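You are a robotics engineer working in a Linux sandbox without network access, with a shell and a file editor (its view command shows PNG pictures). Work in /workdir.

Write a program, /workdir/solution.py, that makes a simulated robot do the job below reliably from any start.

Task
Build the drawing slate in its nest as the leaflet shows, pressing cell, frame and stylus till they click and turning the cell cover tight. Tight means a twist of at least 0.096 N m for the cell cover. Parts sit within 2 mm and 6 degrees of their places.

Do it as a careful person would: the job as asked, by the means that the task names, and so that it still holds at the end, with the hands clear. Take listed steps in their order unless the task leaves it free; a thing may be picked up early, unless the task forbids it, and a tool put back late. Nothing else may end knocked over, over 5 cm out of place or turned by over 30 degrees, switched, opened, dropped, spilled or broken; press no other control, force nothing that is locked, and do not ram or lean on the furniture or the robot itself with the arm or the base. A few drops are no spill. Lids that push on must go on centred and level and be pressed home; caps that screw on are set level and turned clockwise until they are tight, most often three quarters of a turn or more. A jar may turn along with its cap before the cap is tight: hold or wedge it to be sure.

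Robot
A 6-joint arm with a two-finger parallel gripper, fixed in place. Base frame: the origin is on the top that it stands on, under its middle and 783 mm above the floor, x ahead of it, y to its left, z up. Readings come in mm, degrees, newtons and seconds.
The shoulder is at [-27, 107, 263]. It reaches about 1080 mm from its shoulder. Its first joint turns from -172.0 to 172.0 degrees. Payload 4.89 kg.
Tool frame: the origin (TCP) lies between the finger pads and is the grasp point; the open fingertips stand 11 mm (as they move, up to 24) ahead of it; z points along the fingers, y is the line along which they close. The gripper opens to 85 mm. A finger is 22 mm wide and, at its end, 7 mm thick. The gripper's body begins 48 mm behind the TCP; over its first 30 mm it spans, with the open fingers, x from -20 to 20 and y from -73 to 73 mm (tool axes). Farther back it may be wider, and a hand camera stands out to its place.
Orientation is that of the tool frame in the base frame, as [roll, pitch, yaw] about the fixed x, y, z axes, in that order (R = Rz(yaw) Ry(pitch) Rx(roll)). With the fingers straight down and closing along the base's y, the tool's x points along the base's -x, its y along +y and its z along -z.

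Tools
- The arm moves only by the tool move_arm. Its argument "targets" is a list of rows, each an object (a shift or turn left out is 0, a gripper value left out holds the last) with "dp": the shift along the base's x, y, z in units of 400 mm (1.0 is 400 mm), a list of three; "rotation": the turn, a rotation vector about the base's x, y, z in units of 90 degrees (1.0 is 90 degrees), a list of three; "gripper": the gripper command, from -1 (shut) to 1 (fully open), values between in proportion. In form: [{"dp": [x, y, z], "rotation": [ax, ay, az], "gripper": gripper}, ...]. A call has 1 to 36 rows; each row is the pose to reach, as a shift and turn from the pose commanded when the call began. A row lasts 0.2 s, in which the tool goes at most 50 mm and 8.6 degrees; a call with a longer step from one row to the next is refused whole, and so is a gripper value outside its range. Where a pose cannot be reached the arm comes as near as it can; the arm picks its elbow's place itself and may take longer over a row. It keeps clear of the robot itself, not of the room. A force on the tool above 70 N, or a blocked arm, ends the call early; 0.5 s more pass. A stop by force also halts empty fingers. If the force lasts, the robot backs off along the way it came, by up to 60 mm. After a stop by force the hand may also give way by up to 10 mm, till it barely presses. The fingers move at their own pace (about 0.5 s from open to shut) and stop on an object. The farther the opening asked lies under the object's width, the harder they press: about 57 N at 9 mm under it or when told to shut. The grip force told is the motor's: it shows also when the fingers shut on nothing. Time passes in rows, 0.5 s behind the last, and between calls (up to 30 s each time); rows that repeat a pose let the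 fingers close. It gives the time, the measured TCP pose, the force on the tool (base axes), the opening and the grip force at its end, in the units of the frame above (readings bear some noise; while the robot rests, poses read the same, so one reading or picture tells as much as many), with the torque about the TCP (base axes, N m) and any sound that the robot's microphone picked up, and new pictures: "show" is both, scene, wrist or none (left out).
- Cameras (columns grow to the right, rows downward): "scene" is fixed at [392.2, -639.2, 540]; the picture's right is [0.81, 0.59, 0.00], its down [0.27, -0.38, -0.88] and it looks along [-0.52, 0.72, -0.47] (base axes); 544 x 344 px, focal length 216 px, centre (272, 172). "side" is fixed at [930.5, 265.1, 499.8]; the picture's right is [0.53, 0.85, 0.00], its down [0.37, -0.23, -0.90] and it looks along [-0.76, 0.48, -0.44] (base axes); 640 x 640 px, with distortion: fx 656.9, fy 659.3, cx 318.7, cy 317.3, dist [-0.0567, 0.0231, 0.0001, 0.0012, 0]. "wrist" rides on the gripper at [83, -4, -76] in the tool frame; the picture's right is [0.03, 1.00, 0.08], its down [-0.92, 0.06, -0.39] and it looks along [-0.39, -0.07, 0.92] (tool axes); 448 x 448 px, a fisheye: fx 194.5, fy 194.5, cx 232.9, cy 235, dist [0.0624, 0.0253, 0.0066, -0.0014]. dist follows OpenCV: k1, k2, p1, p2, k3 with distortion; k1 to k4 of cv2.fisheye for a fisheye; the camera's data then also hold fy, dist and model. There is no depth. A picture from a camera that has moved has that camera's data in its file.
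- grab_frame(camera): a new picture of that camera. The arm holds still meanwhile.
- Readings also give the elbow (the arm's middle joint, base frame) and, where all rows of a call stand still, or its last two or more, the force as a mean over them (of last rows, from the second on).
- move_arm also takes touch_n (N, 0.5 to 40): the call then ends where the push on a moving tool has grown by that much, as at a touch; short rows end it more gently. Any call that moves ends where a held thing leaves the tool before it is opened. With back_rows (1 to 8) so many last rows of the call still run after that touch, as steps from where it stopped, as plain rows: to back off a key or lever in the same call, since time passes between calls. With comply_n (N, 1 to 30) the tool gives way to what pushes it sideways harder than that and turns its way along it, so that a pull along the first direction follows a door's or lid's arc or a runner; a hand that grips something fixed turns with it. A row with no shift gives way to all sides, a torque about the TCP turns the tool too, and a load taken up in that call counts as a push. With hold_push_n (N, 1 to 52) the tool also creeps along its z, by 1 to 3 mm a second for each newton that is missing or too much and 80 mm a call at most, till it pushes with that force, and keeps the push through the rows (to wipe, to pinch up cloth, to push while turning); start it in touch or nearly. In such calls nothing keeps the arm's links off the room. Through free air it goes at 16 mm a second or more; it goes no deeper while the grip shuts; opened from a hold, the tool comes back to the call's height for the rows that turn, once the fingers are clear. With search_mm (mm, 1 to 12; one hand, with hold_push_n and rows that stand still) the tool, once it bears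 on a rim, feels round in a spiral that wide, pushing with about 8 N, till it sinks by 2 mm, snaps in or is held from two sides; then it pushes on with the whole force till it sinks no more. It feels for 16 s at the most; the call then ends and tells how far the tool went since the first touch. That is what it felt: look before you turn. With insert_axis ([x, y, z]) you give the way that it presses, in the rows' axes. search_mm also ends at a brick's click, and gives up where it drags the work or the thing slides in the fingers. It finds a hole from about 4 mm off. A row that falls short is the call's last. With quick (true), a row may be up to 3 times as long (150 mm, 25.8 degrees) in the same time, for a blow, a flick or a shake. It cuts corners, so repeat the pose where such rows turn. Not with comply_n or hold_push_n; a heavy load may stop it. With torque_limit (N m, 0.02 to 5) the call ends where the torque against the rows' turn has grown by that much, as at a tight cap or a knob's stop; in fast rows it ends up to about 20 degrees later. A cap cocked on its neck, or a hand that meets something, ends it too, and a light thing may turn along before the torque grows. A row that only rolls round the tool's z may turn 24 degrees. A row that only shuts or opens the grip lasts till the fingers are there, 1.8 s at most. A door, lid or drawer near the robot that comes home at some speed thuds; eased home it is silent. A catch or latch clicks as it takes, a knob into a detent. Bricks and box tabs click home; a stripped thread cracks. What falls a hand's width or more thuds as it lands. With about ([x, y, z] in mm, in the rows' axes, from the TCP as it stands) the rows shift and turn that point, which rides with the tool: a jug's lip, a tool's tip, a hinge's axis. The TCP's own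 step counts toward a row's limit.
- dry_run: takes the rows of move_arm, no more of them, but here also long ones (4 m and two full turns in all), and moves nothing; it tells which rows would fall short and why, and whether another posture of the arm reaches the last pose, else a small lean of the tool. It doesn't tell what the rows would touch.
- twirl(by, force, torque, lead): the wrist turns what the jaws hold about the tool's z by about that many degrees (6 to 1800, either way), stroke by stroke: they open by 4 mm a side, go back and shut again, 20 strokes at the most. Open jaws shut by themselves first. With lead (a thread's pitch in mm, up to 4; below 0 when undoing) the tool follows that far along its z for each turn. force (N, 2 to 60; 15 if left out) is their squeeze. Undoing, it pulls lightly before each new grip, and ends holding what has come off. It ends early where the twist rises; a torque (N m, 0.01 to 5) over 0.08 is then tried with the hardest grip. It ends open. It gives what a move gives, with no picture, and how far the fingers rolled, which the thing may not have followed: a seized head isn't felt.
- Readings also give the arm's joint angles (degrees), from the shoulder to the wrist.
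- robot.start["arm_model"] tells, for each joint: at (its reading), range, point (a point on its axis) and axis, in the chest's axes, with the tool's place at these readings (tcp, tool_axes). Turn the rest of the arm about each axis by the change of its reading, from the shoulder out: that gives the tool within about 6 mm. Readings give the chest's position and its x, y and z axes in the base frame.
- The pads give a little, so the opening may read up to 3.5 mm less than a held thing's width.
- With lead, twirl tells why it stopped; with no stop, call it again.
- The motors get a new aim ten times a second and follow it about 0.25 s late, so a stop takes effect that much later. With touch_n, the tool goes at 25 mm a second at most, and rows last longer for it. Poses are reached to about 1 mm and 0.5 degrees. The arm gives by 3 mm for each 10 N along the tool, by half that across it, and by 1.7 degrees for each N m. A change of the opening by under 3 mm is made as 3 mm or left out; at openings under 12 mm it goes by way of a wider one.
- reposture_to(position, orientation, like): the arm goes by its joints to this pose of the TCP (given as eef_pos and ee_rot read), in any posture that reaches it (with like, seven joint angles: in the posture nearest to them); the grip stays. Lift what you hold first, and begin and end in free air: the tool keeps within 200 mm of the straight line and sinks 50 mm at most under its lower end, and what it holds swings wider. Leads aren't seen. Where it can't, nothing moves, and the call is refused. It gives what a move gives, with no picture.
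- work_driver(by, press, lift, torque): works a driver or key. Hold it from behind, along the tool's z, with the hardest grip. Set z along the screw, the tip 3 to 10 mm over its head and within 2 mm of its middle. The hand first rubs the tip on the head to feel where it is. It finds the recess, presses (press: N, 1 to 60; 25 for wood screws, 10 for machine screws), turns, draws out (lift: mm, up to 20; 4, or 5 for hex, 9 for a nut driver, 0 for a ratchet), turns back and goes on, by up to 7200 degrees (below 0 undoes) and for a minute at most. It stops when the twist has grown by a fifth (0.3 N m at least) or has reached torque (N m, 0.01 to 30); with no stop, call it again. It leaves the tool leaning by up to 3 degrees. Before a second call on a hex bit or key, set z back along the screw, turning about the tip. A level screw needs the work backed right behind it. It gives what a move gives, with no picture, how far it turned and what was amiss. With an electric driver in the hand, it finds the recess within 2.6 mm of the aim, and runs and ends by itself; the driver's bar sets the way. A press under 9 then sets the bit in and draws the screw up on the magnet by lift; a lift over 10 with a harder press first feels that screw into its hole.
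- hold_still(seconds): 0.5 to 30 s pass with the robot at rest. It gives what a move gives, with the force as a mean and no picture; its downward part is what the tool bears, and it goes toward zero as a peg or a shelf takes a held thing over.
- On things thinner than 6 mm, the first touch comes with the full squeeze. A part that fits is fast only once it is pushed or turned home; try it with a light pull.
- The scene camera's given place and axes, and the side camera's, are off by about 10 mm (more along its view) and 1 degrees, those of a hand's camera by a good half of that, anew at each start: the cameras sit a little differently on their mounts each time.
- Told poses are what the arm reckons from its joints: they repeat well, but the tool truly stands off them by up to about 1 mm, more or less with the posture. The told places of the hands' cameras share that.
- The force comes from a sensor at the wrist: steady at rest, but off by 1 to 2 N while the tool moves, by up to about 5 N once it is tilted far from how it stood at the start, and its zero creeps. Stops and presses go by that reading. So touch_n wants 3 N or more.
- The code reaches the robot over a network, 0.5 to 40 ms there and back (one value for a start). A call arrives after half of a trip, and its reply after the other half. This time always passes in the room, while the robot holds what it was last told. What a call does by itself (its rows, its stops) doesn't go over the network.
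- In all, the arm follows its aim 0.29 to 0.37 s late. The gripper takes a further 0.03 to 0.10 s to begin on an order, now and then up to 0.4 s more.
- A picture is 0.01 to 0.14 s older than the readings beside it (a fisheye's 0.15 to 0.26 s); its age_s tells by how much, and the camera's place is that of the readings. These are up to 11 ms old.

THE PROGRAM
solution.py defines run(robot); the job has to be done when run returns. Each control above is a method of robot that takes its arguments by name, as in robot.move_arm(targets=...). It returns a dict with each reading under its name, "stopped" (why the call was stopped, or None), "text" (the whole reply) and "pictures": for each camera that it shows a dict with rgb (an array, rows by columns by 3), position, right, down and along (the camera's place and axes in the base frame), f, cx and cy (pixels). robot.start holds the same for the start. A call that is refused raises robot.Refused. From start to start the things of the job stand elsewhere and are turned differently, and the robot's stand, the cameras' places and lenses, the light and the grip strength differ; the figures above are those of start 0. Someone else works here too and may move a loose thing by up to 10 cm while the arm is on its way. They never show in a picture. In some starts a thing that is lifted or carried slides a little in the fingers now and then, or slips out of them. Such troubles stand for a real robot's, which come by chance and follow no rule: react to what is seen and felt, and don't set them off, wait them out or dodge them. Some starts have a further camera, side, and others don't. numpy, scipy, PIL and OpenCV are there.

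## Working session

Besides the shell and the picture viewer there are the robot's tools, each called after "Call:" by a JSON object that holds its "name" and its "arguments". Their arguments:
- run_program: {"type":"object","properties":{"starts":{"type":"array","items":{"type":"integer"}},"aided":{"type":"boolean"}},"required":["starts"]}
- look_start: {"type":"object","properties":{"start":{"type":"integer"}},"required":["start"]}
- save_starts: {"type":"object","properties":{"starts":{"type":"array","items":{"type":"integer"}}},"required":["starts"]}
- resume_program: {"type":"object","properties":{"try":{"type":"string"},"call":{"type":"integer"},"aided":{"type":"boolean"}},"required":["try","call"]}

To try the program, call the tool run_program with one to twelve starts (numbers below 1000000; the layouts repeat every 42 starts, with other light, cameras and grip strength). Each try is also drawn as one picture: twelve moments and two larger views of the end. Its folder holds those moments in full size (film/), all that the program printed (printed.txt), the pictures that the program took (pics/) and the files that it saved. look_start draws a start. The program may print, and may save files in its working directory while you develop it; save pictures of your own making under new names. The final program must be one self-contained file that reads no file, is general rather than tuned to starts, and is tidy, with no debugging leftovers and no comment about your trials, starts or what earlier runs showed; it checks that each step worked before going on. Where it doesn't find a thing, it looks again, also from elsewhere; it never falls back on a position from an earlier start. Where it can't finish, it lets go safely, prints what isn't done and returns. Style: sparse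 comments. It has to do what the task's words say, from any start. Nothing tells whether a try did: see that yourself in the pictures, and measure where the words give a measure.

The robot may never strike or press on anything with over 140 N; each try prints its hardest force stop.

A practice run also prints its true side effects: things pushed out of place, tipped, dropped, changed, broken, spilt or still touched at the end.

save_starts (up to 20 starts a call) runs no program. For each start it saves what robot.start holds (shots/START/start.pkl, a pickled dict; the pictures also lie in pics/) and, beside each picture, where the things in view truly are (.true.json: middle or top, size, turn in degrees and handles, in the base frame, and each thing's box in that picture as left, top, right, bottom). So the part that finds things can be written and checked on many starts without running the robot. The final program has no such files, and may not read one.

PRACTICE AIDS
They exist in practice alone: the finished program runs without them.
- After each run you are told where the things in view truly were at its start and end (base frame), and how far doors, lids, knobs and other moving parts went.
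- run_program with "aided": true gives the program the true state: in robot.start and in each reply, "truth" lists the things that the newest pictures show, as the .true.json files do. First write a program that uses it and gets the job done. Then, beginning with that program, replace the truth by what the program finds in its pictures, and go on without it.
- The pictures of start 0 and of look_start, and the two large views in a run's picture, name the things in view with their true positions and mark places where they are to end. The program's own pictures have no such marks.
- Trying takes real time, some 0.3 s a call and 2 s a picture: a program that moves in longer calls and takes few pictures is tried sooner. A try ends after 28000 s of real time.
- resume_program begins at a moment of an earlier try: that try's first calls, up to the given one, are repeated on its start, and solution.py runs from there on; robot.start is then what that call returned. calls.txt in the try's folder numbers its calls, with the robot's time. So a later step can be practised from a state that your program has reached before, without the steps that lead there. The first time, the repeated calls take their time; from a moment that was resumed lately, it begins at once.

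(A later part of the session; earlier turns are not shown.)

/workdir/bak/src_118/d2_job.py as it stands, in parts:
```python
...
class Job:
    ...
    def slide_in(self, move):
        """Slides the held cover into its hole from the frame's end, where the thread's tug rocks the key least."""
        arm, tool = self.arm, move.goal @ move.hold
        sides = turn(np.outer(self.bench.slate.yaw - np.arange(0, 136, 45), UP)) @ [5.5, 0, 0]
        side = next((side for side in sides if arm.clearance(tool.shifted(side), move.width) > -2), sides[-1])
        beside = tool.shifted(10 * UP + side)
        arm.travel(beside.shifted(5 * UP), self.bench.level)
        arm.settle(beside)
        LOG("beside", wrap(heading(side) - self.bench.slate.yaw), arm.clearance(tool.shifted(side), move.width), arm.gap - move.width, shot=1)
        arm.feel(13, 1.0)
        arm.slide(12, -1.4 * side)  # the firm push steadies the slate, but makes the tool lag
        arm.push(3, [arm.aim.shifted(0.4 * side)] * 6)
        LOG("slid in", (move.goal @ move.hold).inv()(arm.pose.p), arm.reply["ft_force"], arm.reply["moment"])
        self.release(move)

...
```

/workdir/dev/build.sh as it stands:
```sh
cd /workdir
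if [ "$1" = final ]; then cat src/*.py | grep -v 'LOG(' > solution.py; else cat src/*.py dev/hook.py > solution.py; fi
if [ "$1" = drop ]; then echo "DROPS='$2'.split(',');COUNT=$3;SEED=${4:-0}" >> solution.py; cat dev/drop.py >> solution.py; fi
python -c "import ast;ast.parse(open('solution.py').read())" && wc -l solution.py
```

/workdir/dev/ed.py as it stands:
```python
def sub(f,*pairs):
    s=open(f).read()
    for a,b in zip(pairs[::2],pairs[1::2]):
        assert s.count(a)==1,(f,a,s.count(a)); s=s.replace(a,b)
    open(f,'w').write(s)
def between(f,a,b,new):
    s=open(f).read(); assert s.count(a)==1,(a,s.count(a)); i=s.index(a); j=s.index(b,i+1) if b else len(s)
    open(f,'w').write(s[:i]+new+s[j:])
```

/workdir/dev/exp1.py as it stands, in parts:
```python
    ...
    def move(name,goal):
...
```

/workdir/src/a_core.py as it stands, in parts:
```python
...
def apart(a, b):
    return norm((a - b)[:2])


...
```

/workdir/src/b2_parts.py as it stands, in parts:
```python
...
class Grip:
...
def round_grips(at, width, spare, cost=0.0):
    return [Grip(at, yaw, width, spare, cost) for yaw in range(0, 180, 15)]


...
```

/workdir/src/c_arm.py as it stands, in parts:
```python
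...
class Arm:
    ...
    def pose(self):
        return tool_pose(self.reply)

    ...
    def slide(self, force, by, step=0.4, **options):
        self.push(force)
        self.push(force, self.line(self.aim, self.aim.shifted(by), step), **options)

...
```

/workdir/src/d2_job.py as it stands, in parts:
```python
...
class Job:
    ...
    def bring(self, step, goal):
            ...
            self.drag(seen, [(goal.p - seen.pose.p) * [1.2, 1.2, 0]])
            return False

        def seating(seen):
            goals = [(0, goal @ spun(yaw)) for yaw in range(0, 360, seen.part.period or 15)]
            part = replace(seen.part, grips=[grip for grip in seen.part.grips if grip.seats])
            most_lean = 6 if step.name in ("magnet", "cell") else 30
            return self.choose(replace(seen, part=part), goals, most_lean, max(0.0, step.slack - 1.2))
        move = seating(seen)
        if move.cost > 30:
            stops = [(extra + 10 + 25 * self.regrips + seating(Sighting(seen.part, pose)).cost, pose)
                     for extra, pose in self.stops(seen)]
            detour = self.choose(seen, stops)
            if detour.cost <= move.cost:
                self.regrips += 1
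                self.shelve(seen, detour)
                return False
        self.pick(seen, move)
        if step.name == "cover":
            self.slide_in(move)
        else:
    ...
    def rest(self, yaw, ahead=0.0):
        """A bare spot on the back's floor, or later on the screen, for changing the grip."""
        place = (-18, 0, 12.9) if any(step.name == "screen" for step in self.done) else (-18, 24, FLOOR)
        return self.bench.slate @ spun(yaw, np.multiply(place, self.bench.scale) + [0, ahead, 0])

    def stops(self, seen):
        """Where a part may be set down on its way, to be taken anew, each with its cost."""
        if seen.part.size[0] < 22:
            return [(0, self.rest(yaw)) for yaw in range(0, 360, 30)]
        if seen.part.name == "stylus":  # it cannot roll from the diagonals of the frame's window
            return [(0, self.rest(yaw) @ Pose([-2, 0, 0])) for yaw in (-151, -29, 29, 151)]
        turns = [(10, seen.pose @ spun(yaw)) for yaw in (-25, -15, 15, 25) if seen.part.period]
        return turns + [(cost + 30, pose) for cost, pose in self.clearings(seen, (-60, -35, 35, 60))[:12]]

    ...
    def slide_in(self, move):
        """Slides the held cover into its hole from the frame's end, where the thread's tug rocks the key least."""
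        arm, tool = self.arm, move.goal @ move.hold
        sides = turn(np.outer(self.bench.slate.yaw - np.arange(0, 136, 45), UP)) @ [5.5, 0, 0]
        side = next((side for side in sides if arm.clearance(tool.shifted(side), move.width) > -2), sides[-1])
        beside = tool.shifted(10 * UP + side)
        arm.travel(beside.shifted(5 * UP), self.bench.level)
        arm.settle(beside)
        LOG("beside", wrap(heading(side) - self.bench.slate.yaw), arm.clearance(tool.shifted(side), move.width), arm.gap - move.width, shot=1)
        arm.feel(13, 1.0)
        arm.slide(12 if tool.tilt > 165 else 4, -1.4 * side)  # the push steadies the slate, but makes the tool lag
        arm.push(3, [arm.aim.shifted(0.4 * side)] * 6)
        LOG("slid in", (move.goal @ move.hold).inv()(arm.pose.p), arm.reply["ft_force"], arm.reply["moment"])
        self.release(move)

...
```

View /workdir/v/a.png

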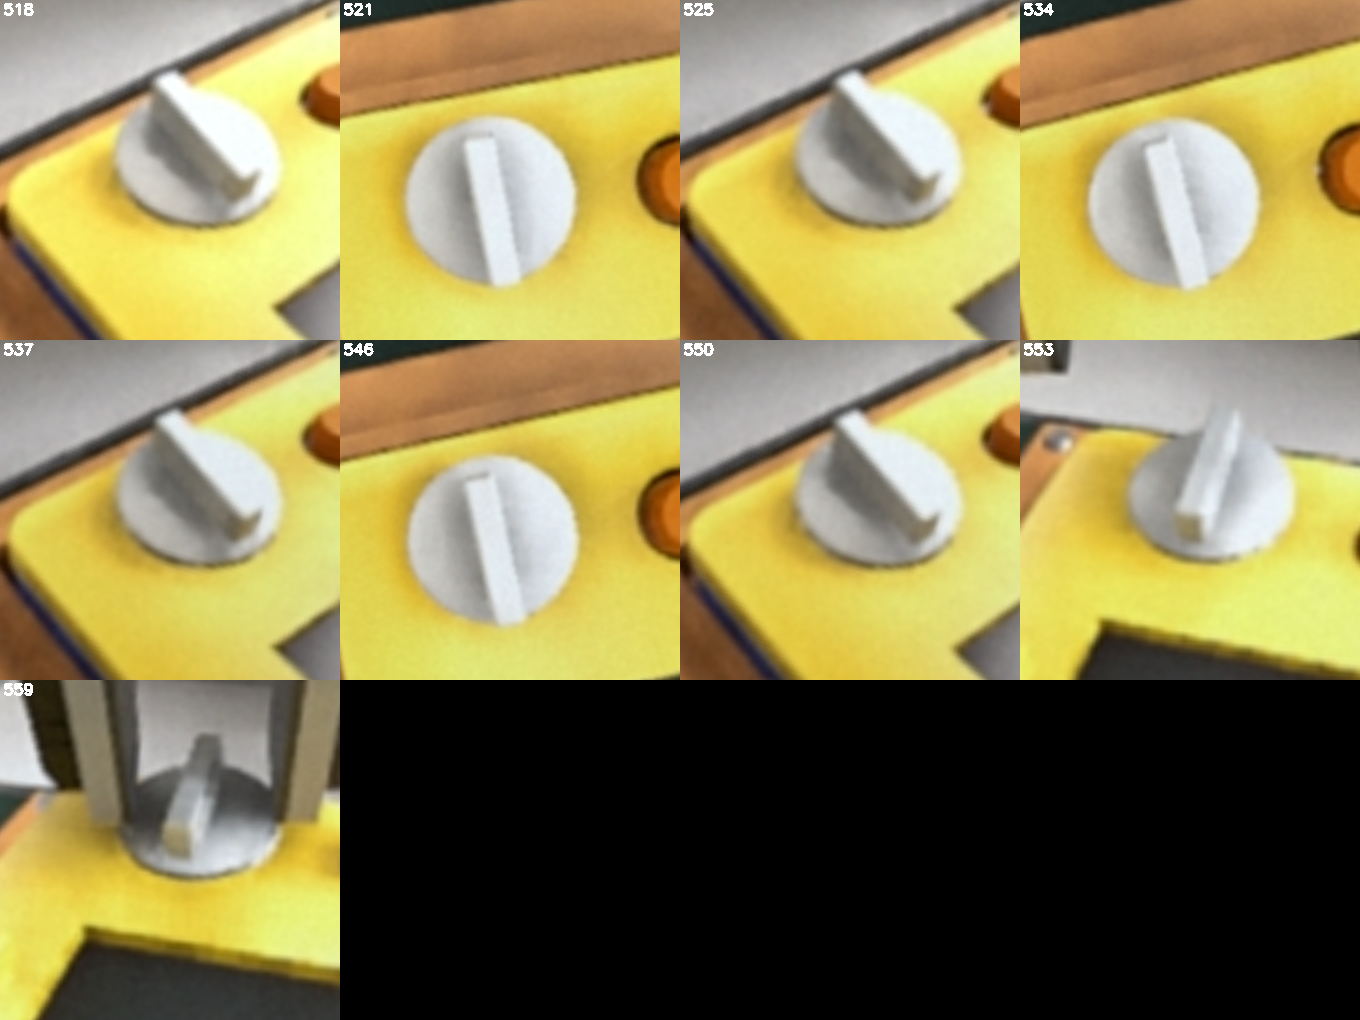

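```bash
cd /workdir && cat src/b2_parts.py | sed -n 60,209p
```

```text
    sunk: float = 0.0       # how much of it the seat hides
    falls: tuple = ()       # the turns that lay it on a side
    body: Pose = None       # its own frame, if it lies on its side

    def scaled(self, k):
        grips = [replace(grip, at=np.multiply(grip.at, k), width=grip.width * k) for grip in self.grips]
        size = np.multiply(self.size, k)
        return replace(self, size=size, shape=self.shape.at(scale=k), sunk=self.sunk * k, grips=grips)

    def seated(self):
        shape = self.shape.only(lambda x, y, z: (z >= self.sunk) | (abs(self.shape.edges[:, 1, 2]) < 0.1))
        shape.edges[:, 0, 2] = np.maximum(shape.edges[:, 0, 2], self.sunk)
        return replace(self, shape=shape, falls=())

    def postures(self):
        lying = []
        for axis in self.falls:
            R = turn(axis)
            size = abs(R) @ self.size
            body = Pose(UP * size[2] / 2 - R[:, 2] * self.size[2] / 2, R)
            grips = [Grip(share * size * UP, yaw, width, 0.22 * size[2], cost)
                     for yaw, width in ((0, size[1]), (90, size[0])) for share, cost in ((0.22, 0), (0.42, 20))]
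            lying.append(replace(self, size=size, shape=self.shape.at(body.p, R), period=360, yaws=range(0, 180, 10),
                                 body=body, grips=grips))
        return [self] + lying


def round_grips(at, width, spare, cost=0.0):
    return [Grip(at, yaw, width, spare, cost) for yaw in range(0, 180, 15)]


def make_parts(k):
    stroke = crest(oblong(10, 1.7, step=0.7), 3.3, DARK).only(lambda x, y, z: abs(x) > 1)
    cell = loft(circle(20), (0, 3.2)) + stroke + stroke.at(R=turn([0, 0, 90]))
    magnet = loft(circle(18), (0, 0.6, 4.4, 5), (0.6, 0, 0, 0.6))
    board = (loft(oblong(30, 62, 1.5), (0, 1.6), tone=GREEN) + tube(24.7, 21.5, (1.6, 3.6), DARK).at((0, 15.5, 0))
             + tube(18.7, 16.1, (1.6, 4.6), LIGHT).at((0, -18.2, 0)))
    screen = crest(oblong(94, 55.7), 4, DARK)
    slider = loft(oblong(14, 7, step=1.2), (0, 1.1, 15, 17), (0.6, 0, 0, 1), tone=RED)
    key = loft(circle(14), (0, 11.2, 12.6), (0, 0, 1.2), tone=(3, -1, -3))
    frame = loft(oblong(150, 91.7, 7, 3), (0, 5.6, 6.6), (0, 0, 1.2), solid=False, tone=YELLOW)
    for hole, x, y in ((oblong(88.5, 50, step=3), -18, 0), (circle(23.7), 53, 15.5), (circle(16.8), 53, -18.2),
                       (oblong(17, 9.4), 16, -37.8)):
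        frame += loft(hole, (4.8, 6.6), hole=True, tone=YELLOW).at((x, y, 0))
    fin = loft(oblong(25, 4.7, step=1.2), (5.8, 13.6), sharp=True, tone=LIGHT).only(lambda x, y, z: z > 13)
    cover = loft(circle(28.2), (3.5, 5.8)) + fin
    stylus = loft(circle(8), (-47, -37.5, 45, 47), (3.3, 0, 0, 1.3), tone=(-2, 1, 1)).at((0, 0, 4), turn([0, 90, 0]))
    board_grips = ([Grip((x, 0, -3.3), 0, 62, 1.8, abs(x + 3.3)) for x in (-3.3, -7, 0)]
                   + [Grip((x, 0, -0.6), 0, 62, 0.8, 35) for x in (-3.3, -12, 8)]
                   + [Grip((0, y, -0.6), 90, 30, 0.8, 45, seats=False) for y in (0, -14, 14)]
                   + round_grips((0, -18.2, 1.2), 18.7, 1.0, 70))
    slider_grips = [Grip((0, 0, 9), 0, 7, 2.5), Grip((0, 0, 9), 90, 14, 2, 8)]
    screen_grips = [Grip((x, 0, -2), 0, 58, 3, abs(x) / 3) for x in (0, -8, 8, -18, 18)]
    rails = (-6, -35.4), (-20, -35.4), (-40, -35.4), (-6, 35.4), (-28, 35.4)
    frame_grips = [Grip((x, y, 1.7), 0, 20.9, 2, abs(x) / 10) for x, y in rails]
    frame_grips.append(Grip((-68.6, 0, 1.7), 90, 12.8, 2, 8))
    stylus_grips = [Grip((x, 0, 0.8), 0, 8, 1.8, abs(x) / 4) for x in (0, -12, 12)]
    parts = [
        Part("magnet", (18, 18, 5), magnet, 0, round_grips((0, 0, 0.2), 18, 1.5), sunk=2),
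        Part("board", (30, 62, 4.6), board, 360, board_grips, range(0, 360, 5), fair=0.27),
        Part("cell", (20, 20, 3.2), cell, 0, round_grips((0, 0, -1.3), 20, 2.0), range(0, 90, 15), fair=0.33, sunk=1.5),
        Part("slider", (14, 7, 17), slider, 180, slider_grips, range(0, 180, 10), is_red, sunk=5.5,
             falls=((0, 90, 0), (90, 0, 0))),
        Part("key", (14, 14, 12.6), key, 0, round_grips((0, 0, 2.5), 14, 4), colour=is_orange, sure=0.47, sunk=3,
             falls=((0, 90, 0),)),
        Part("screen", (96, 58, 4), screen, 180, screen_grips, range(0, 180, 3), fair=0.6, sure=0.62),
        Part("frame", (150, 92, 6.6), frame, 360, frame_grips, range(0, 360, 180), is_yellow, sure=0.28),
        Part("cover", (28, 28, 13.6), cover, 0, round_grips((0, 0, 1), 28.2, 2.2), range(0, 180, 12), fair=0.4,
             sure=0.5),
        Part("stylus", (94, 8, 8), stylus, 360, stylus_grips, range(0, 360, 180), is_teal),
    ]
    return {part.name: part.scaled(k) for part in parts}


def guises(part):
    """Further ways to make out a part that has fallen on its face, or on something of its own shade."""
    blank = {"shape": part.shape.only(lambda *_: ~part.shape.tone.any(1)), "yaws": range(1)}
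    changes = {"magnet": [{"fair": 0.3}],
               "board": [{"fair": 0.15}],
               "cell": [dict(blank, sure=0.47)],
               "key": [{"colour": is_glaring}, {"colour": None, "fair": 0.2}],
               "screen": [{"fair": 0.2}],
               "cover": [dict(blank, sure=0.62)],
               "stylus": [{"colour": partial(tinted, hue=182, spread=14, saturation=0.3), "fair": 0.35}],
               "frame": [{"colour": partial(tinted, hue=hue, spread=20, saturation=0.25)} for hue in (58, 64)]}
    return [replace(part, **change) for change in changes.get(part.name, [])]


def is_red(rgb):
    return tinted(rgb, 355, 20, 0.5)


def is_orange(rgb):
    return tinted(rgb, 32, 20, 0.45)


def is_deep_orange(rgb):
    return tinted(rgb, 25, 14, 0.45, 150)


def is_glaring(rgb):
    return is_orange(rgb) | tinted(rgb, 32, 14, 0.3, 150) | tinted(rgb, 56, 20, 0.15, 240)


def is_yellow(rgb):
    return tinted(rgb, 56, 20, 0.25)


def is_teal(rgb):
    return tinted(rgb, 182, 20, 0.38, 95) | tinted(rgb, 182, 20, 0.2, 150)


def is_green(rgb):
    return tinted(rgb, 150, 28, 0.35, 55)


def is_grey(rgb):
    return rgb.min(-1) > 0.72 * rgb.max(-1)


def is_blue(rgb):
    return tinted(rgb, 220, 30, 0.35)


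def calibrate(views, rough, level_known=False):
    """Fits the back's pose and size together with the camera's seat on the hand."""
    mount = views[0].mount
    slate, seat, scale = rough, Pose(mount.p, mount.R), 1.0
    spread = [4, 4, 8, 0.5, 0.5, 0.5, 8, 8, 0 if level_known else 2, 0.03, 0.03, 3, 0.04]
    stages = (RIM, is_blue, (24, 16, 12, 9, 6, 4, 3)), (RIM + RIBS, None, (4, 3, 3, 2, 2, 1.5, 1.5))
    for shape, inside, reaches in stages:
        def build(x):
            mount.p, mount.R = seat.p + x[:3], seat.R @ turn(x[3:6])
            return shape.at(slate.p + x[6:9], turn(x[9:12]) @ slate.R, scale + x[12])
        x, found = fit(views, build, spread, inside, reaches)
        slate, seat, scale = Pose(slate.p + x[6:9], turn(x[9:12]) @ slate.R), Pose(mount.p, mount.R), scale + x[12]
    return slate, scale, found.min()


def refine(views, shape, pose, spread, inside=None, reaches=(4, 3, 2, 1.5)):
    """Fits a pose; spread is how far it may be out sideways, upward, in tilt and in yaw."""
    def moved(x):
        return Pose(pose.p + x[:3], pose.R @ turn(x[3:]))

    def build(x):
        return shape.at(moved(x).p, moved(x).R)
    x, found = fit(views, build, np.repeat(spread, (2, 1, 2, 1)), inside, reaches)
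    return moved(x), found
```

```bash
cd /workdir; grep -l "4.7" bak/*/b2_parts.py | head -3; for d in bak/src_*; do echo $d $(grep -h -A1 'Part("cover"' $d/*.py | tr -s ' ' | cut -c1-150 | head -1); done
```

```text
bak/src_047/b2_parts.py
bak/src_064/b2_parts.py
bak/src_070/b2_parts.py
bak/src_047 Part("cover", (28, 28, 13.6), cover, 0, round_grips((0, 0, 1), 28.2, 2.2), range(0, 180, 12), fair=0.4, sure=0.5),
bak/src_064 Part("cover", (28, 28, 13.6), cover, 0, round_grips((0, 0, 1), 28.2, 2.2), range(0, 180, 12), fair=0.4,
bak/src_070 Part("cover", (28, 28, 13.6), cover, 0, round_grips((0, 0, 1), 28.2, 2.2), range(0, 180, 12), fair=0.4,
bak/src_073 Part("cover", (28, 28, 13.6), cover, 0, round_grips((0, 0, 1), 28.2, 2.2), range(0, 180, 12), fair=0.4,
bak/src_074 Part("cover", (28, 28, 13.6), cover, 0, round_grips((0, 0, 1), 28.2, 2.2), range(0, 180, 12), fair=0.4,
bak/src_079 Part("cover", (28, 28, 13.6), cover, 0, round_grips((0, 0, 1), 28.2, 2.2), range(0, 180, 12), fair=0.4,
bak/src_083 Part("cover", (28, 28, 13.6), cover, 0, round_grips((0, 0, 1), 28.2, 2.2), range(0, 180, 12), fair=0.4,
bak/src_088 Part("cover", (28, 28, 13.6), cover, 0, round_grips((0, 0, 1), 28.2, 2.2), range(0, 180, 12), fair=0.4,
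bak/src_101 Part("cover", (28, 28, 13.6), cover, 0, round_grips((0, 0, 1), 28.2, 2.2), range(0, 180, 12), fair=0.4,
bak/src_102 Part("cover", (28, 28, 13.6), cover, 0, round_grips((0, 0, 1), 28.2, 2.2), range(0, 180, 12), fair=0.4,
bak/src_115 Part("cover", (28, 28, 13.6), cover, 0, round_grips((0, 0, 1), 28.2, 2.2), range(0, 180, 12), fair=0.4,
bak/src_118 Part("cover", (28, 28, 13.6), cover, 0, round_grips((0, 0, 1), 28.2, 2.2), range(0, 180, 12), fair=0.4,
```

```bash
cd /workdir && cp bak/src_118/d2_job.py src/d2_job.py && cat > dev/e.py <<'EOF'
from ed import *
sub('src/d2_job.py',
'''        arm.slide(12, -1.4 * side)  # the firm push steadies the slate, but makes the tool lag
''','''        arm.slide(12 if tool.tilt > 165 else 4, -1.4 * side)  # the push steadies the slate, but makes the tool lag
''',
'''        move = seating(seen)
        if move.cost > 30:
''','''        move = seating(seen)
        if step.name == "cover" and apart(seen.pose.p, goal.p) < 12:  # cocked in its hole, it would be held aslant
            move.cost += 60
        if move.cost > 30:
''',
'''        if seen.part.size[0] < 22:
            return [(0, self.rest(yaw))''','''        if max(seen.part.size) < 35:
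            return [(0, self.rest(yaw))''')
sub('src/b2_parts.py',
'''    stylus_grips = [''','''    cover_grips = round_grips((0, 0, 1), 28.2, 2.2) + [Grip((0, 0, 7.5), yaw, width, 2, seats=False)
                                                       for yaw, width in ((0, 4.7), (90, 25))]
    stylus_grips = [''',
'''cover, 0, round_grips((0, 0, 1), 28.2, 2.2), range(0, 180, 12), fair=0.4,
             sure=0.5),''','''cover, 0, cover_grips, range(0, 180, 12), fair=0.4, sure=0.5),''')
EOF
python dev/e.py && sh dev/build.sh && python dev/mkresume.py 118_start12618 852; sed -n 30,60p src/b2_parts.py; grep -h -A1 "inspect cover" runs/1[01]*_start126*/log.txt | grep choose | awk '{print $4, $10,$11}' | sort -n | tr '\n' ';'
```

```text
1858 solution.py
466
    RELIEF += [(oblong(2, 92) + [74 * x, 0], 8.5), (oblong(150, 2) + [0, 45 * y], 8.5),
               (oblong(2, 10) + [50.4 * x - 18, 27 * y], 13), (oblong(10, 2) + [46 * x - 18, 31.3 * y], 13),
               (circle(4) + [66.2 * x, 37.1 * y], 12.2), (circle(3) + [53 + 10.5 * x, -3.25], 12.2),
               (oblong(16, 2) + [53, 26 * y], 6.6)]
SUPPORTS = {"magnet": [circle(11)], "cell": [circle(12)], "board": [oblong(20, 6) + [0, y] for y in (-21, 21)],
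            "screen": [oblong(6, 42) + [x, 0] for x in (-29, 29)]}


@dataclass
class Grip:
    at: tuple           # the point midway between the fingertips
    yaw: float
    width: float
    spare: float        # how much higher the fingers would still hold
    cost: float = 0.0
    seats: bool = True  # whether the fingers have room to open at the seat


@dataclass
class Part:
    """A part as it rests on one face."""
    name: str
    size: tuple
    shape: Shape
    period: int             # the turn that leaves it the same, 0 if it is round
    grips: list
    yaws: range = range(1)  # the turns to try when matching it
    colour: object = None
    fair: float = 0.5       # the score from which a rough match counts
    sure: float = 0.42      # the share of its edges that a close fit has to find
    sunk: float = 0.0       # how much of it the seat hides
0.28 lean 0.00;0.54 lean 0.00;0.75 lean 0.00;0.90 lean 0.00;0.99 lean 0.00;1.07 lean 0.00;1.18 lean 0.00;1.27 lean 0.00;1.93 lean 0.00;2.19 lean 0.00;2.84 lean 0.00;2.90 lean 0.00;3.16 lean 0.00;3.77 lean 0.00;3.79 lean 0.00;5.07 lean 0.00;6.67 lean 0.00;6.68 lean 0.00;7.78 lean 0.00;10.77 lean 0.00;26.12 12.00 yaw;30.32 6.00 yaw;37.04 lean 30.00;66.50 30.00 yaw;
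```

Call:
{"name": "resume_program", "arguments": {"try": "118_start12618", "call": 466, "aided": true}}

```text
start 12618: the program ran to its end; ended at 1170 s after 164 calls; force stops 0; side effects: none; picture: runs/120_start12618/film.png
truly, at the start (base frame, mm): round magnet middle [206.0, 678.0, 11.0], turned 94.0 degrees; round magnet middle [234.0, 880.0, 11.0], turned -95.0 degrees; slate circuit board middle [93.0, 563.0, 11.0], turned -114.0 degrees; erase key middle [287.0, 895.0, 1.0], turned -7.0 degrees; lock slider middle [277.0, 758.0, 4.0], turned -129.0 degrees; screen panel middle [86.0, 452.0, 11.0], turned -104.0 degrees; coin cell middle [219.0, 782.0, 10.0], turned 110.0 degrees; slate frame middle [-44.0, 479.0, 11.0], turned -7.0 degrees; cell cover middle [166.0, 825.0, 2.0], turned 131.0 degrees; stylus middle [126.0, 639.0, -1.0], turned -176.0 degrees; slate parts board middle [53.0, 499.0, 4.0], turned 84.0 degrees; slate back middle [74.0, 772.0, 9.0], turned 82.0 degrees; small parts board middle [223.0, 806.0, 2.0], turned 82.0 degrees
truly, at the end (base frame, mm): erase key middle [99.0, 820.0, 17.0], turned -44.0 degrees; lock slider middle [112.0, 782.0, 14.0], turned -99.0 degrees; screen panel middle [71.0, 755.0, 14.0], turned -99.0 degrees; slate frame middle [74.0, 772.0, 18.0], turned 81.0 degrees; cell cover middle [67.0, 825.0, 23.0], turned 5.0 degrees; stylus middle [79.0, 628.0, -1.0], turned -176.0 degrees; slate back middle [74.0, 772.0, 9.0], turned 81.0 degrees; small parts board middle [223.0, 806.0, 2.0], turned 82.0 degrees; slate parts board middle [53.0, 499.0, 4.0], turned 84.0 degrees; slate leaflet middle [113.0, 1098.0, 139.0], turned 82.0 degrees; battery middle [-222.0, 633.0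, 5.0], turned -94.0 degrees; battery middle [-205.0, 962.0, 5.0], turned -103.0 degrees; front shell middle [-224.0, 921.0, 5.0], turned 75.0 degrees; toy handle number two middle [-233.0, 634.0, 1.0], turned -94.0 degrees; toy handle number three middle [-216.0, 965.0, 1.0], turned -103.0 degrees; front shell middle [-235.0, 590.0, 5.0], turned 84.0 degrees
troubles 0
```

```bash
cd /workdir && grep -v -E "twist" runs/120_start12618/log.txt | cut -c1-200; grep -A1 "inspect cover" runs/1[01]*_start126*/log.txt | grep choose | awk '$5>25 || $4>25' | cut -c1-160 | tail; sed -n 44,80p runs/118_start12602/log.txt | cut -c1-190
```

```text
  864 #1 inspect cover [54.02 14.94 14.57] 0.10 8.57 [0.87 0.61] False | err [-0.89 0.53 0.46] -0.00 tilt 13
  864 #1 CHECK cover [ 3.06 -0.09 1.13] -0.04 8.57
  864 #1 choose 51.76 4.51 [ 1.05 0. 31.97] lean 6.00 yaw -0.02
  872 #2 pre [-0.01 0.02 -0.12] [0.85 0.63 0.55] | err [-0.9 0.52 0.34] -0.00 tilt 13
  880 #3 grip [-0.22 -0. 0.62] 0.29 41.40 | hand [ 3.97 -1.83 -0.53] 180 tilt 13
  887 #4 shelved [0.5 0.43 0.01] | hand [ 3.98 -0.91 -0.56] -180 tilt 5
  898 #6 inspect cover [-16.54 -0.42 12.26] -0.51 0.00 [0.74 0.61] False | err [-0.95 0.46 0.11] -0.00 tilt 0
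  898 #6 choose 25.02 27.07 [ 0. 0. 24.84] lean 0.00 yaw -74.87
  904 #7 pre [ 0.13 0.1 -0.57] [0.66 0.65 0.83] | err [-0.82 0.57 -0.46] 0.00 tilt 0
  921 #7 touched -0.56
  925 #8 grip [-0.16 0. -0.34] 0.13 18.60 | hand [ 1.12 -0.16 -5.67] 121 tilt 0
  936 #9 beside 0.00 0.65 0.13 | hand [-1.32 0.05 -5.67] 121 tilt 0
  947 #9 slid in [-0.35 -0.25 -0.83] [0.3, -0.6, 2.8] [0.15, 0.09, 0.02]
  969 #10 press slider -0.14
  971 #10 HEIGHT slider -0.14 
  979 #10 press key -0.13
  981 #10 HEIGHT key -0.13 
 1002 #13 inspect cover [51.04 14.85 14.65] 47.55 0.00 [0.78 0.39 0.57] False | err [-1.25 0.54 -0.39] 0.00 tilt 0
 1002 #13 CHECK cover [ 0.08 -0.18 1.2 ] 47.42 0.00
 1018 #13 stroke 38 9.00 24.00 -0.80 [-0.4, 0.1, 0.7] 0.10 -0.10
 1026 #13 brisk 0 0.60
 1026 #13 turned 55.26 7.57 0.60 
 1042 #13 stroke 61 9.00 4.51 0.29 [-1.1, 0.3, 1.3] -0.20 0.00
 1052 #13 brisk 0 0.60
 1052 #13 turned 90.16 6.42 0.60 
 1069 #13 stroke 61 9.00 24.00 -0.80 [0.5, 0.5, 1.1] 0.10 0.00
 1079 #13 brisk 0 0.40
 1079 #13 turned 89.96 5.85 0.40 
 1102 #13 stroke 61 9.00 4.51 0.29 [-1.0, -0.3, 1.2] -0.30 0.00
 1111 #13 brisk 19 -0.90
 1118 #13 turned 69.86 6.07 1.70 
 1131 #13 press cover -0.06
 1133 #13 HEIGHT cover -0.06 
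 1151 #14 press slider 0.10
 1153 #14 HEIGHT slider 0.10 
 1161 #14 press key 0.05
 1163 #14 HEIGHT key 0.05 
runs/118_start12613/log.txt-  652 #94 choose 2.90 26.39 [ 0. 0. 24.87] lean 0.00 yaw -59.98
runs/118_start12614/log.txt-  682 #91 choose 0.99 29.63 [ 0. 0. 24.74] lean 0.00 yaw -45.12
runs/118_start12618/log.txt-  751 #92 choose 66.50 27.07 [-3.94 0. 26.54] lean 30.00 yaw 0.13
runs/118_start12620/log.txt-  755 #123 choose 1.93 27.11 [ 0. 0. 24.84] lean 0.00 yaw -89.98
runs/118_start12621/log.txt-  644 #86 choose 2.84 27.95 [ 0. 0. 24.81] lean 0.00 yaw -44.95
runs/118_start12622/log.txt-  626 #97 choose 2.19 26.48 [ 0. 0. 24.86] lean 0.00 yaw -59.91
runs/118_start12623/log.txt-  668 #91 choose 3.16 29.20 [ 0. 0. 24.76] lean 0.00 yaw -59.76
runs/118_start12626/log.txt-  668 #93 choose 10.77 28.57 [ 0. 0. 24.78] lean 0.00 yaw -44.80
runs/118_start12628/log.txt-  658 #90 choose 1.27 27.76 [ 0. 0. 24.82] lean 0.00 yaw -74.90
runs/118_start12631/log.txt-  627 #90 choose 0.90 26.78 [ 0. 0. 24.85] lean 0.00 yaw -59.94
  380 #51 HEIGHT cell -0.19 snap
  395 #53 inspect slider [ 116. -100.74 -8.18] 179.93 0.00 [0.73 0.73] True | err [ 0.02 -0.09 -0.69] -2.15 tilt 90
  395 #53 votes [0.51 3.59] | err [ 0.02 -0.09 -0.69] -2.15 tilt 90
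  395 #53 choose 39.81 14.31 [ 0. 5. 26.] lean 0.00 yaw -90.00
  400 #54 pre [-0.06 -0.04 0.82] [0.72 0.71 0.79] | err [-0.04 -0.13 0.13] -1.17 tilt 90
  405 #54 touched 3.95
  405 #54 TROUBLE slider something is in the way beside the slider
  421 #56 inspect slider [ 115.94 -100.97 -7.12] -178.64 0.00 [0.76 0.76] True | err [-0.16 -0.23 0.37] -0.72 tilt 90
  421 #56 votes [0.37 3.53] | err [-0.16 -0.23 0.37] -0.72 tilt 90
  421 #56 choose 63.60 14.31 [ 0. 5. 26.] lean 0.00 yaw -90.00
  426 #57 pre [-0.1 0.1 -0.49] [0.78 0.71 0.79] | err [-0.27 -0.13 -0.11] -1.72 tilt 90
  436 #57 touched 4.29
  436 #57 TROUBLE slider something is in the way beside the slider
  452 #59 inspect slider [ 116.07 -100.54 -8.22] -178.80 0.00 [0.76 0.77] True | err [ 0.21 0.01 -0.73] -0.88 tilt 90
  452 #59 votes [0.55 3.35] | err [ 0.21 0.01 -0.73] -0.88 tilt 90
  452 #59 choose 90.08 14.31 [ 0. 5. 26.] lean 0.00 yaw -90.00
  458 #60 pre [-0.11 0.05 0.17] [0.77 0.75 0.78] | err [ 0.09 0.06 -0.56] -0.95 tilt 90
  462 #60 touched 4.84
  462 #60 TROUBLE slider something is in the way beside the slider
  477 #62 inspect slider [ 116. -100.54 -8.41] -178.99 0.00 [0.78 0.78] True | err [ 0.15 0.06 -0.91] -1.07 tilt 90
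  477 #62 votes [0.18 3.2 ] | err [ 0.15 0.06 -0.91] -1.07 tilt 90
  477 #62 choose 115.30 14.31 [ 0. 5. 26.] lean 0.00 yaw -90.00
  483 #63 pre [-0.02 0. 0.16] [0.78 0.78 0.77] | err [ 0.14 0.06 -0.76] -0.90 tilt 90
  486 #63 touched 4.64
  486 #63 TROUBLE slider something is in the way beside the slider
  502 #65 inspect slider [ 115.86 -100.84 -8.05] -179.12 0.00 [0.7 0.74] True | err [-0.14 -0.08 -0.56] -1.20 tilt 90
  502 #65 votes [0.6 1.94] | err [-0.14 -0.08 -0.56] -1.20 tilt 90
  502 #65 choose 135.30 14.31 [ 0. 13.34 26.49] lean 42.00 yaw 89.97
  512 #66 pre [-0.01 0.02 0.01] [0.72 0.73 0.7 ] | err [-0.15 -0.05 -0.55] -1.43 tilt 90
  528 #66 touched -0.96
  532 #67 grip [-0.53 -0. 0.54] 0.09 22.60 | hand [-4.28 0.66 0.69] 90 tilt 90
  548 #68 shelved [-0.09 -0.47 -0.2 ] | hand [-3.53 -0.06 0.96] 90 tilt 90
  559 #70 inspect slider [-18.19 23.5 2.22] 179.80 0.00 [0.86 0.88] True | err [ 0.32 0.36 -1.08] 179.72 tilt 90
  587 #81 votes [-0.46 -0.38 -0.35 -0.22 0.27 -0.05 -0.27 -0.31 -0.44 -0.24 -0.54] | err [ 0.32 0.36 -1.08] 179.72 tilt 90
  587 #81 choose 0 14.31 [ 0. -17.31 23.32] lean 55.00 yaw 90.00
  595 #82 pre [-0.03 -0.03 0.05] [0.87 0.89 0.74] | err [ 0.29 0.33 -1.03] -0.34 tilt 90
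  603 #82 touched -0.12
```

```bash
cd /workdir && sh dev/build.sh final && python dev/unused.py; awk 'length>120' solution.py; grep -c -E "LOG|truth|open\(|pickle" solution.py; python -m pyflakes solution.py 2>/dev/null; python -c "import solution"; sed -n 1,30p solution.py
```

```text
1777 solution.py
        """Takes up again the steps of loose-fitting parts that are not seen, or under the frame felt, in their seats."""
0
"""Builds the pocket drawing slate in its nest, guided by the hand camera and by touch."""
import itertools
from contextlib import suppress
from dataclasses import dataclass, replace
from functools import lru_cache, partial

import cv2
import numpy as np
from numpy.linalg import norm
from scipy.spatial.transform import Rotation

UP = np.array([0.0, 0.0, 1.0])
QUARTER = np.array([[0.0, -1.0], [1.0, 0.0]])


class Trouble(Exception):
    """A move did not work out; it can be tried again."""


class Missing(Exception):
    """The job cannot go on."""


# ---------------------------------------------------------------- geometry

def turn(vector):
    return Rotation.from_rotvec(vector, degrees=True).as_matrix()


def turn_of(matrix):
```

```bash
cd /workdir && cat > dev/e.py <<'EOF'
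from ed import *
sub('src/d2_job.py',
'Takes up again the steps of loose-fitting parts that are not seen, or under the frame felt, in their seats.',
'Reopens the steps of loose-fitting parts that are not seen, or under the frame felt, in their seats.')
EOF
python dev/e.py && sh dev/build.sh final && awk 'length>120' solution.py; cp -r src bak/src_121; cp solution.py bak/solution_final_121.py
```

```text
1777 solution.py
```

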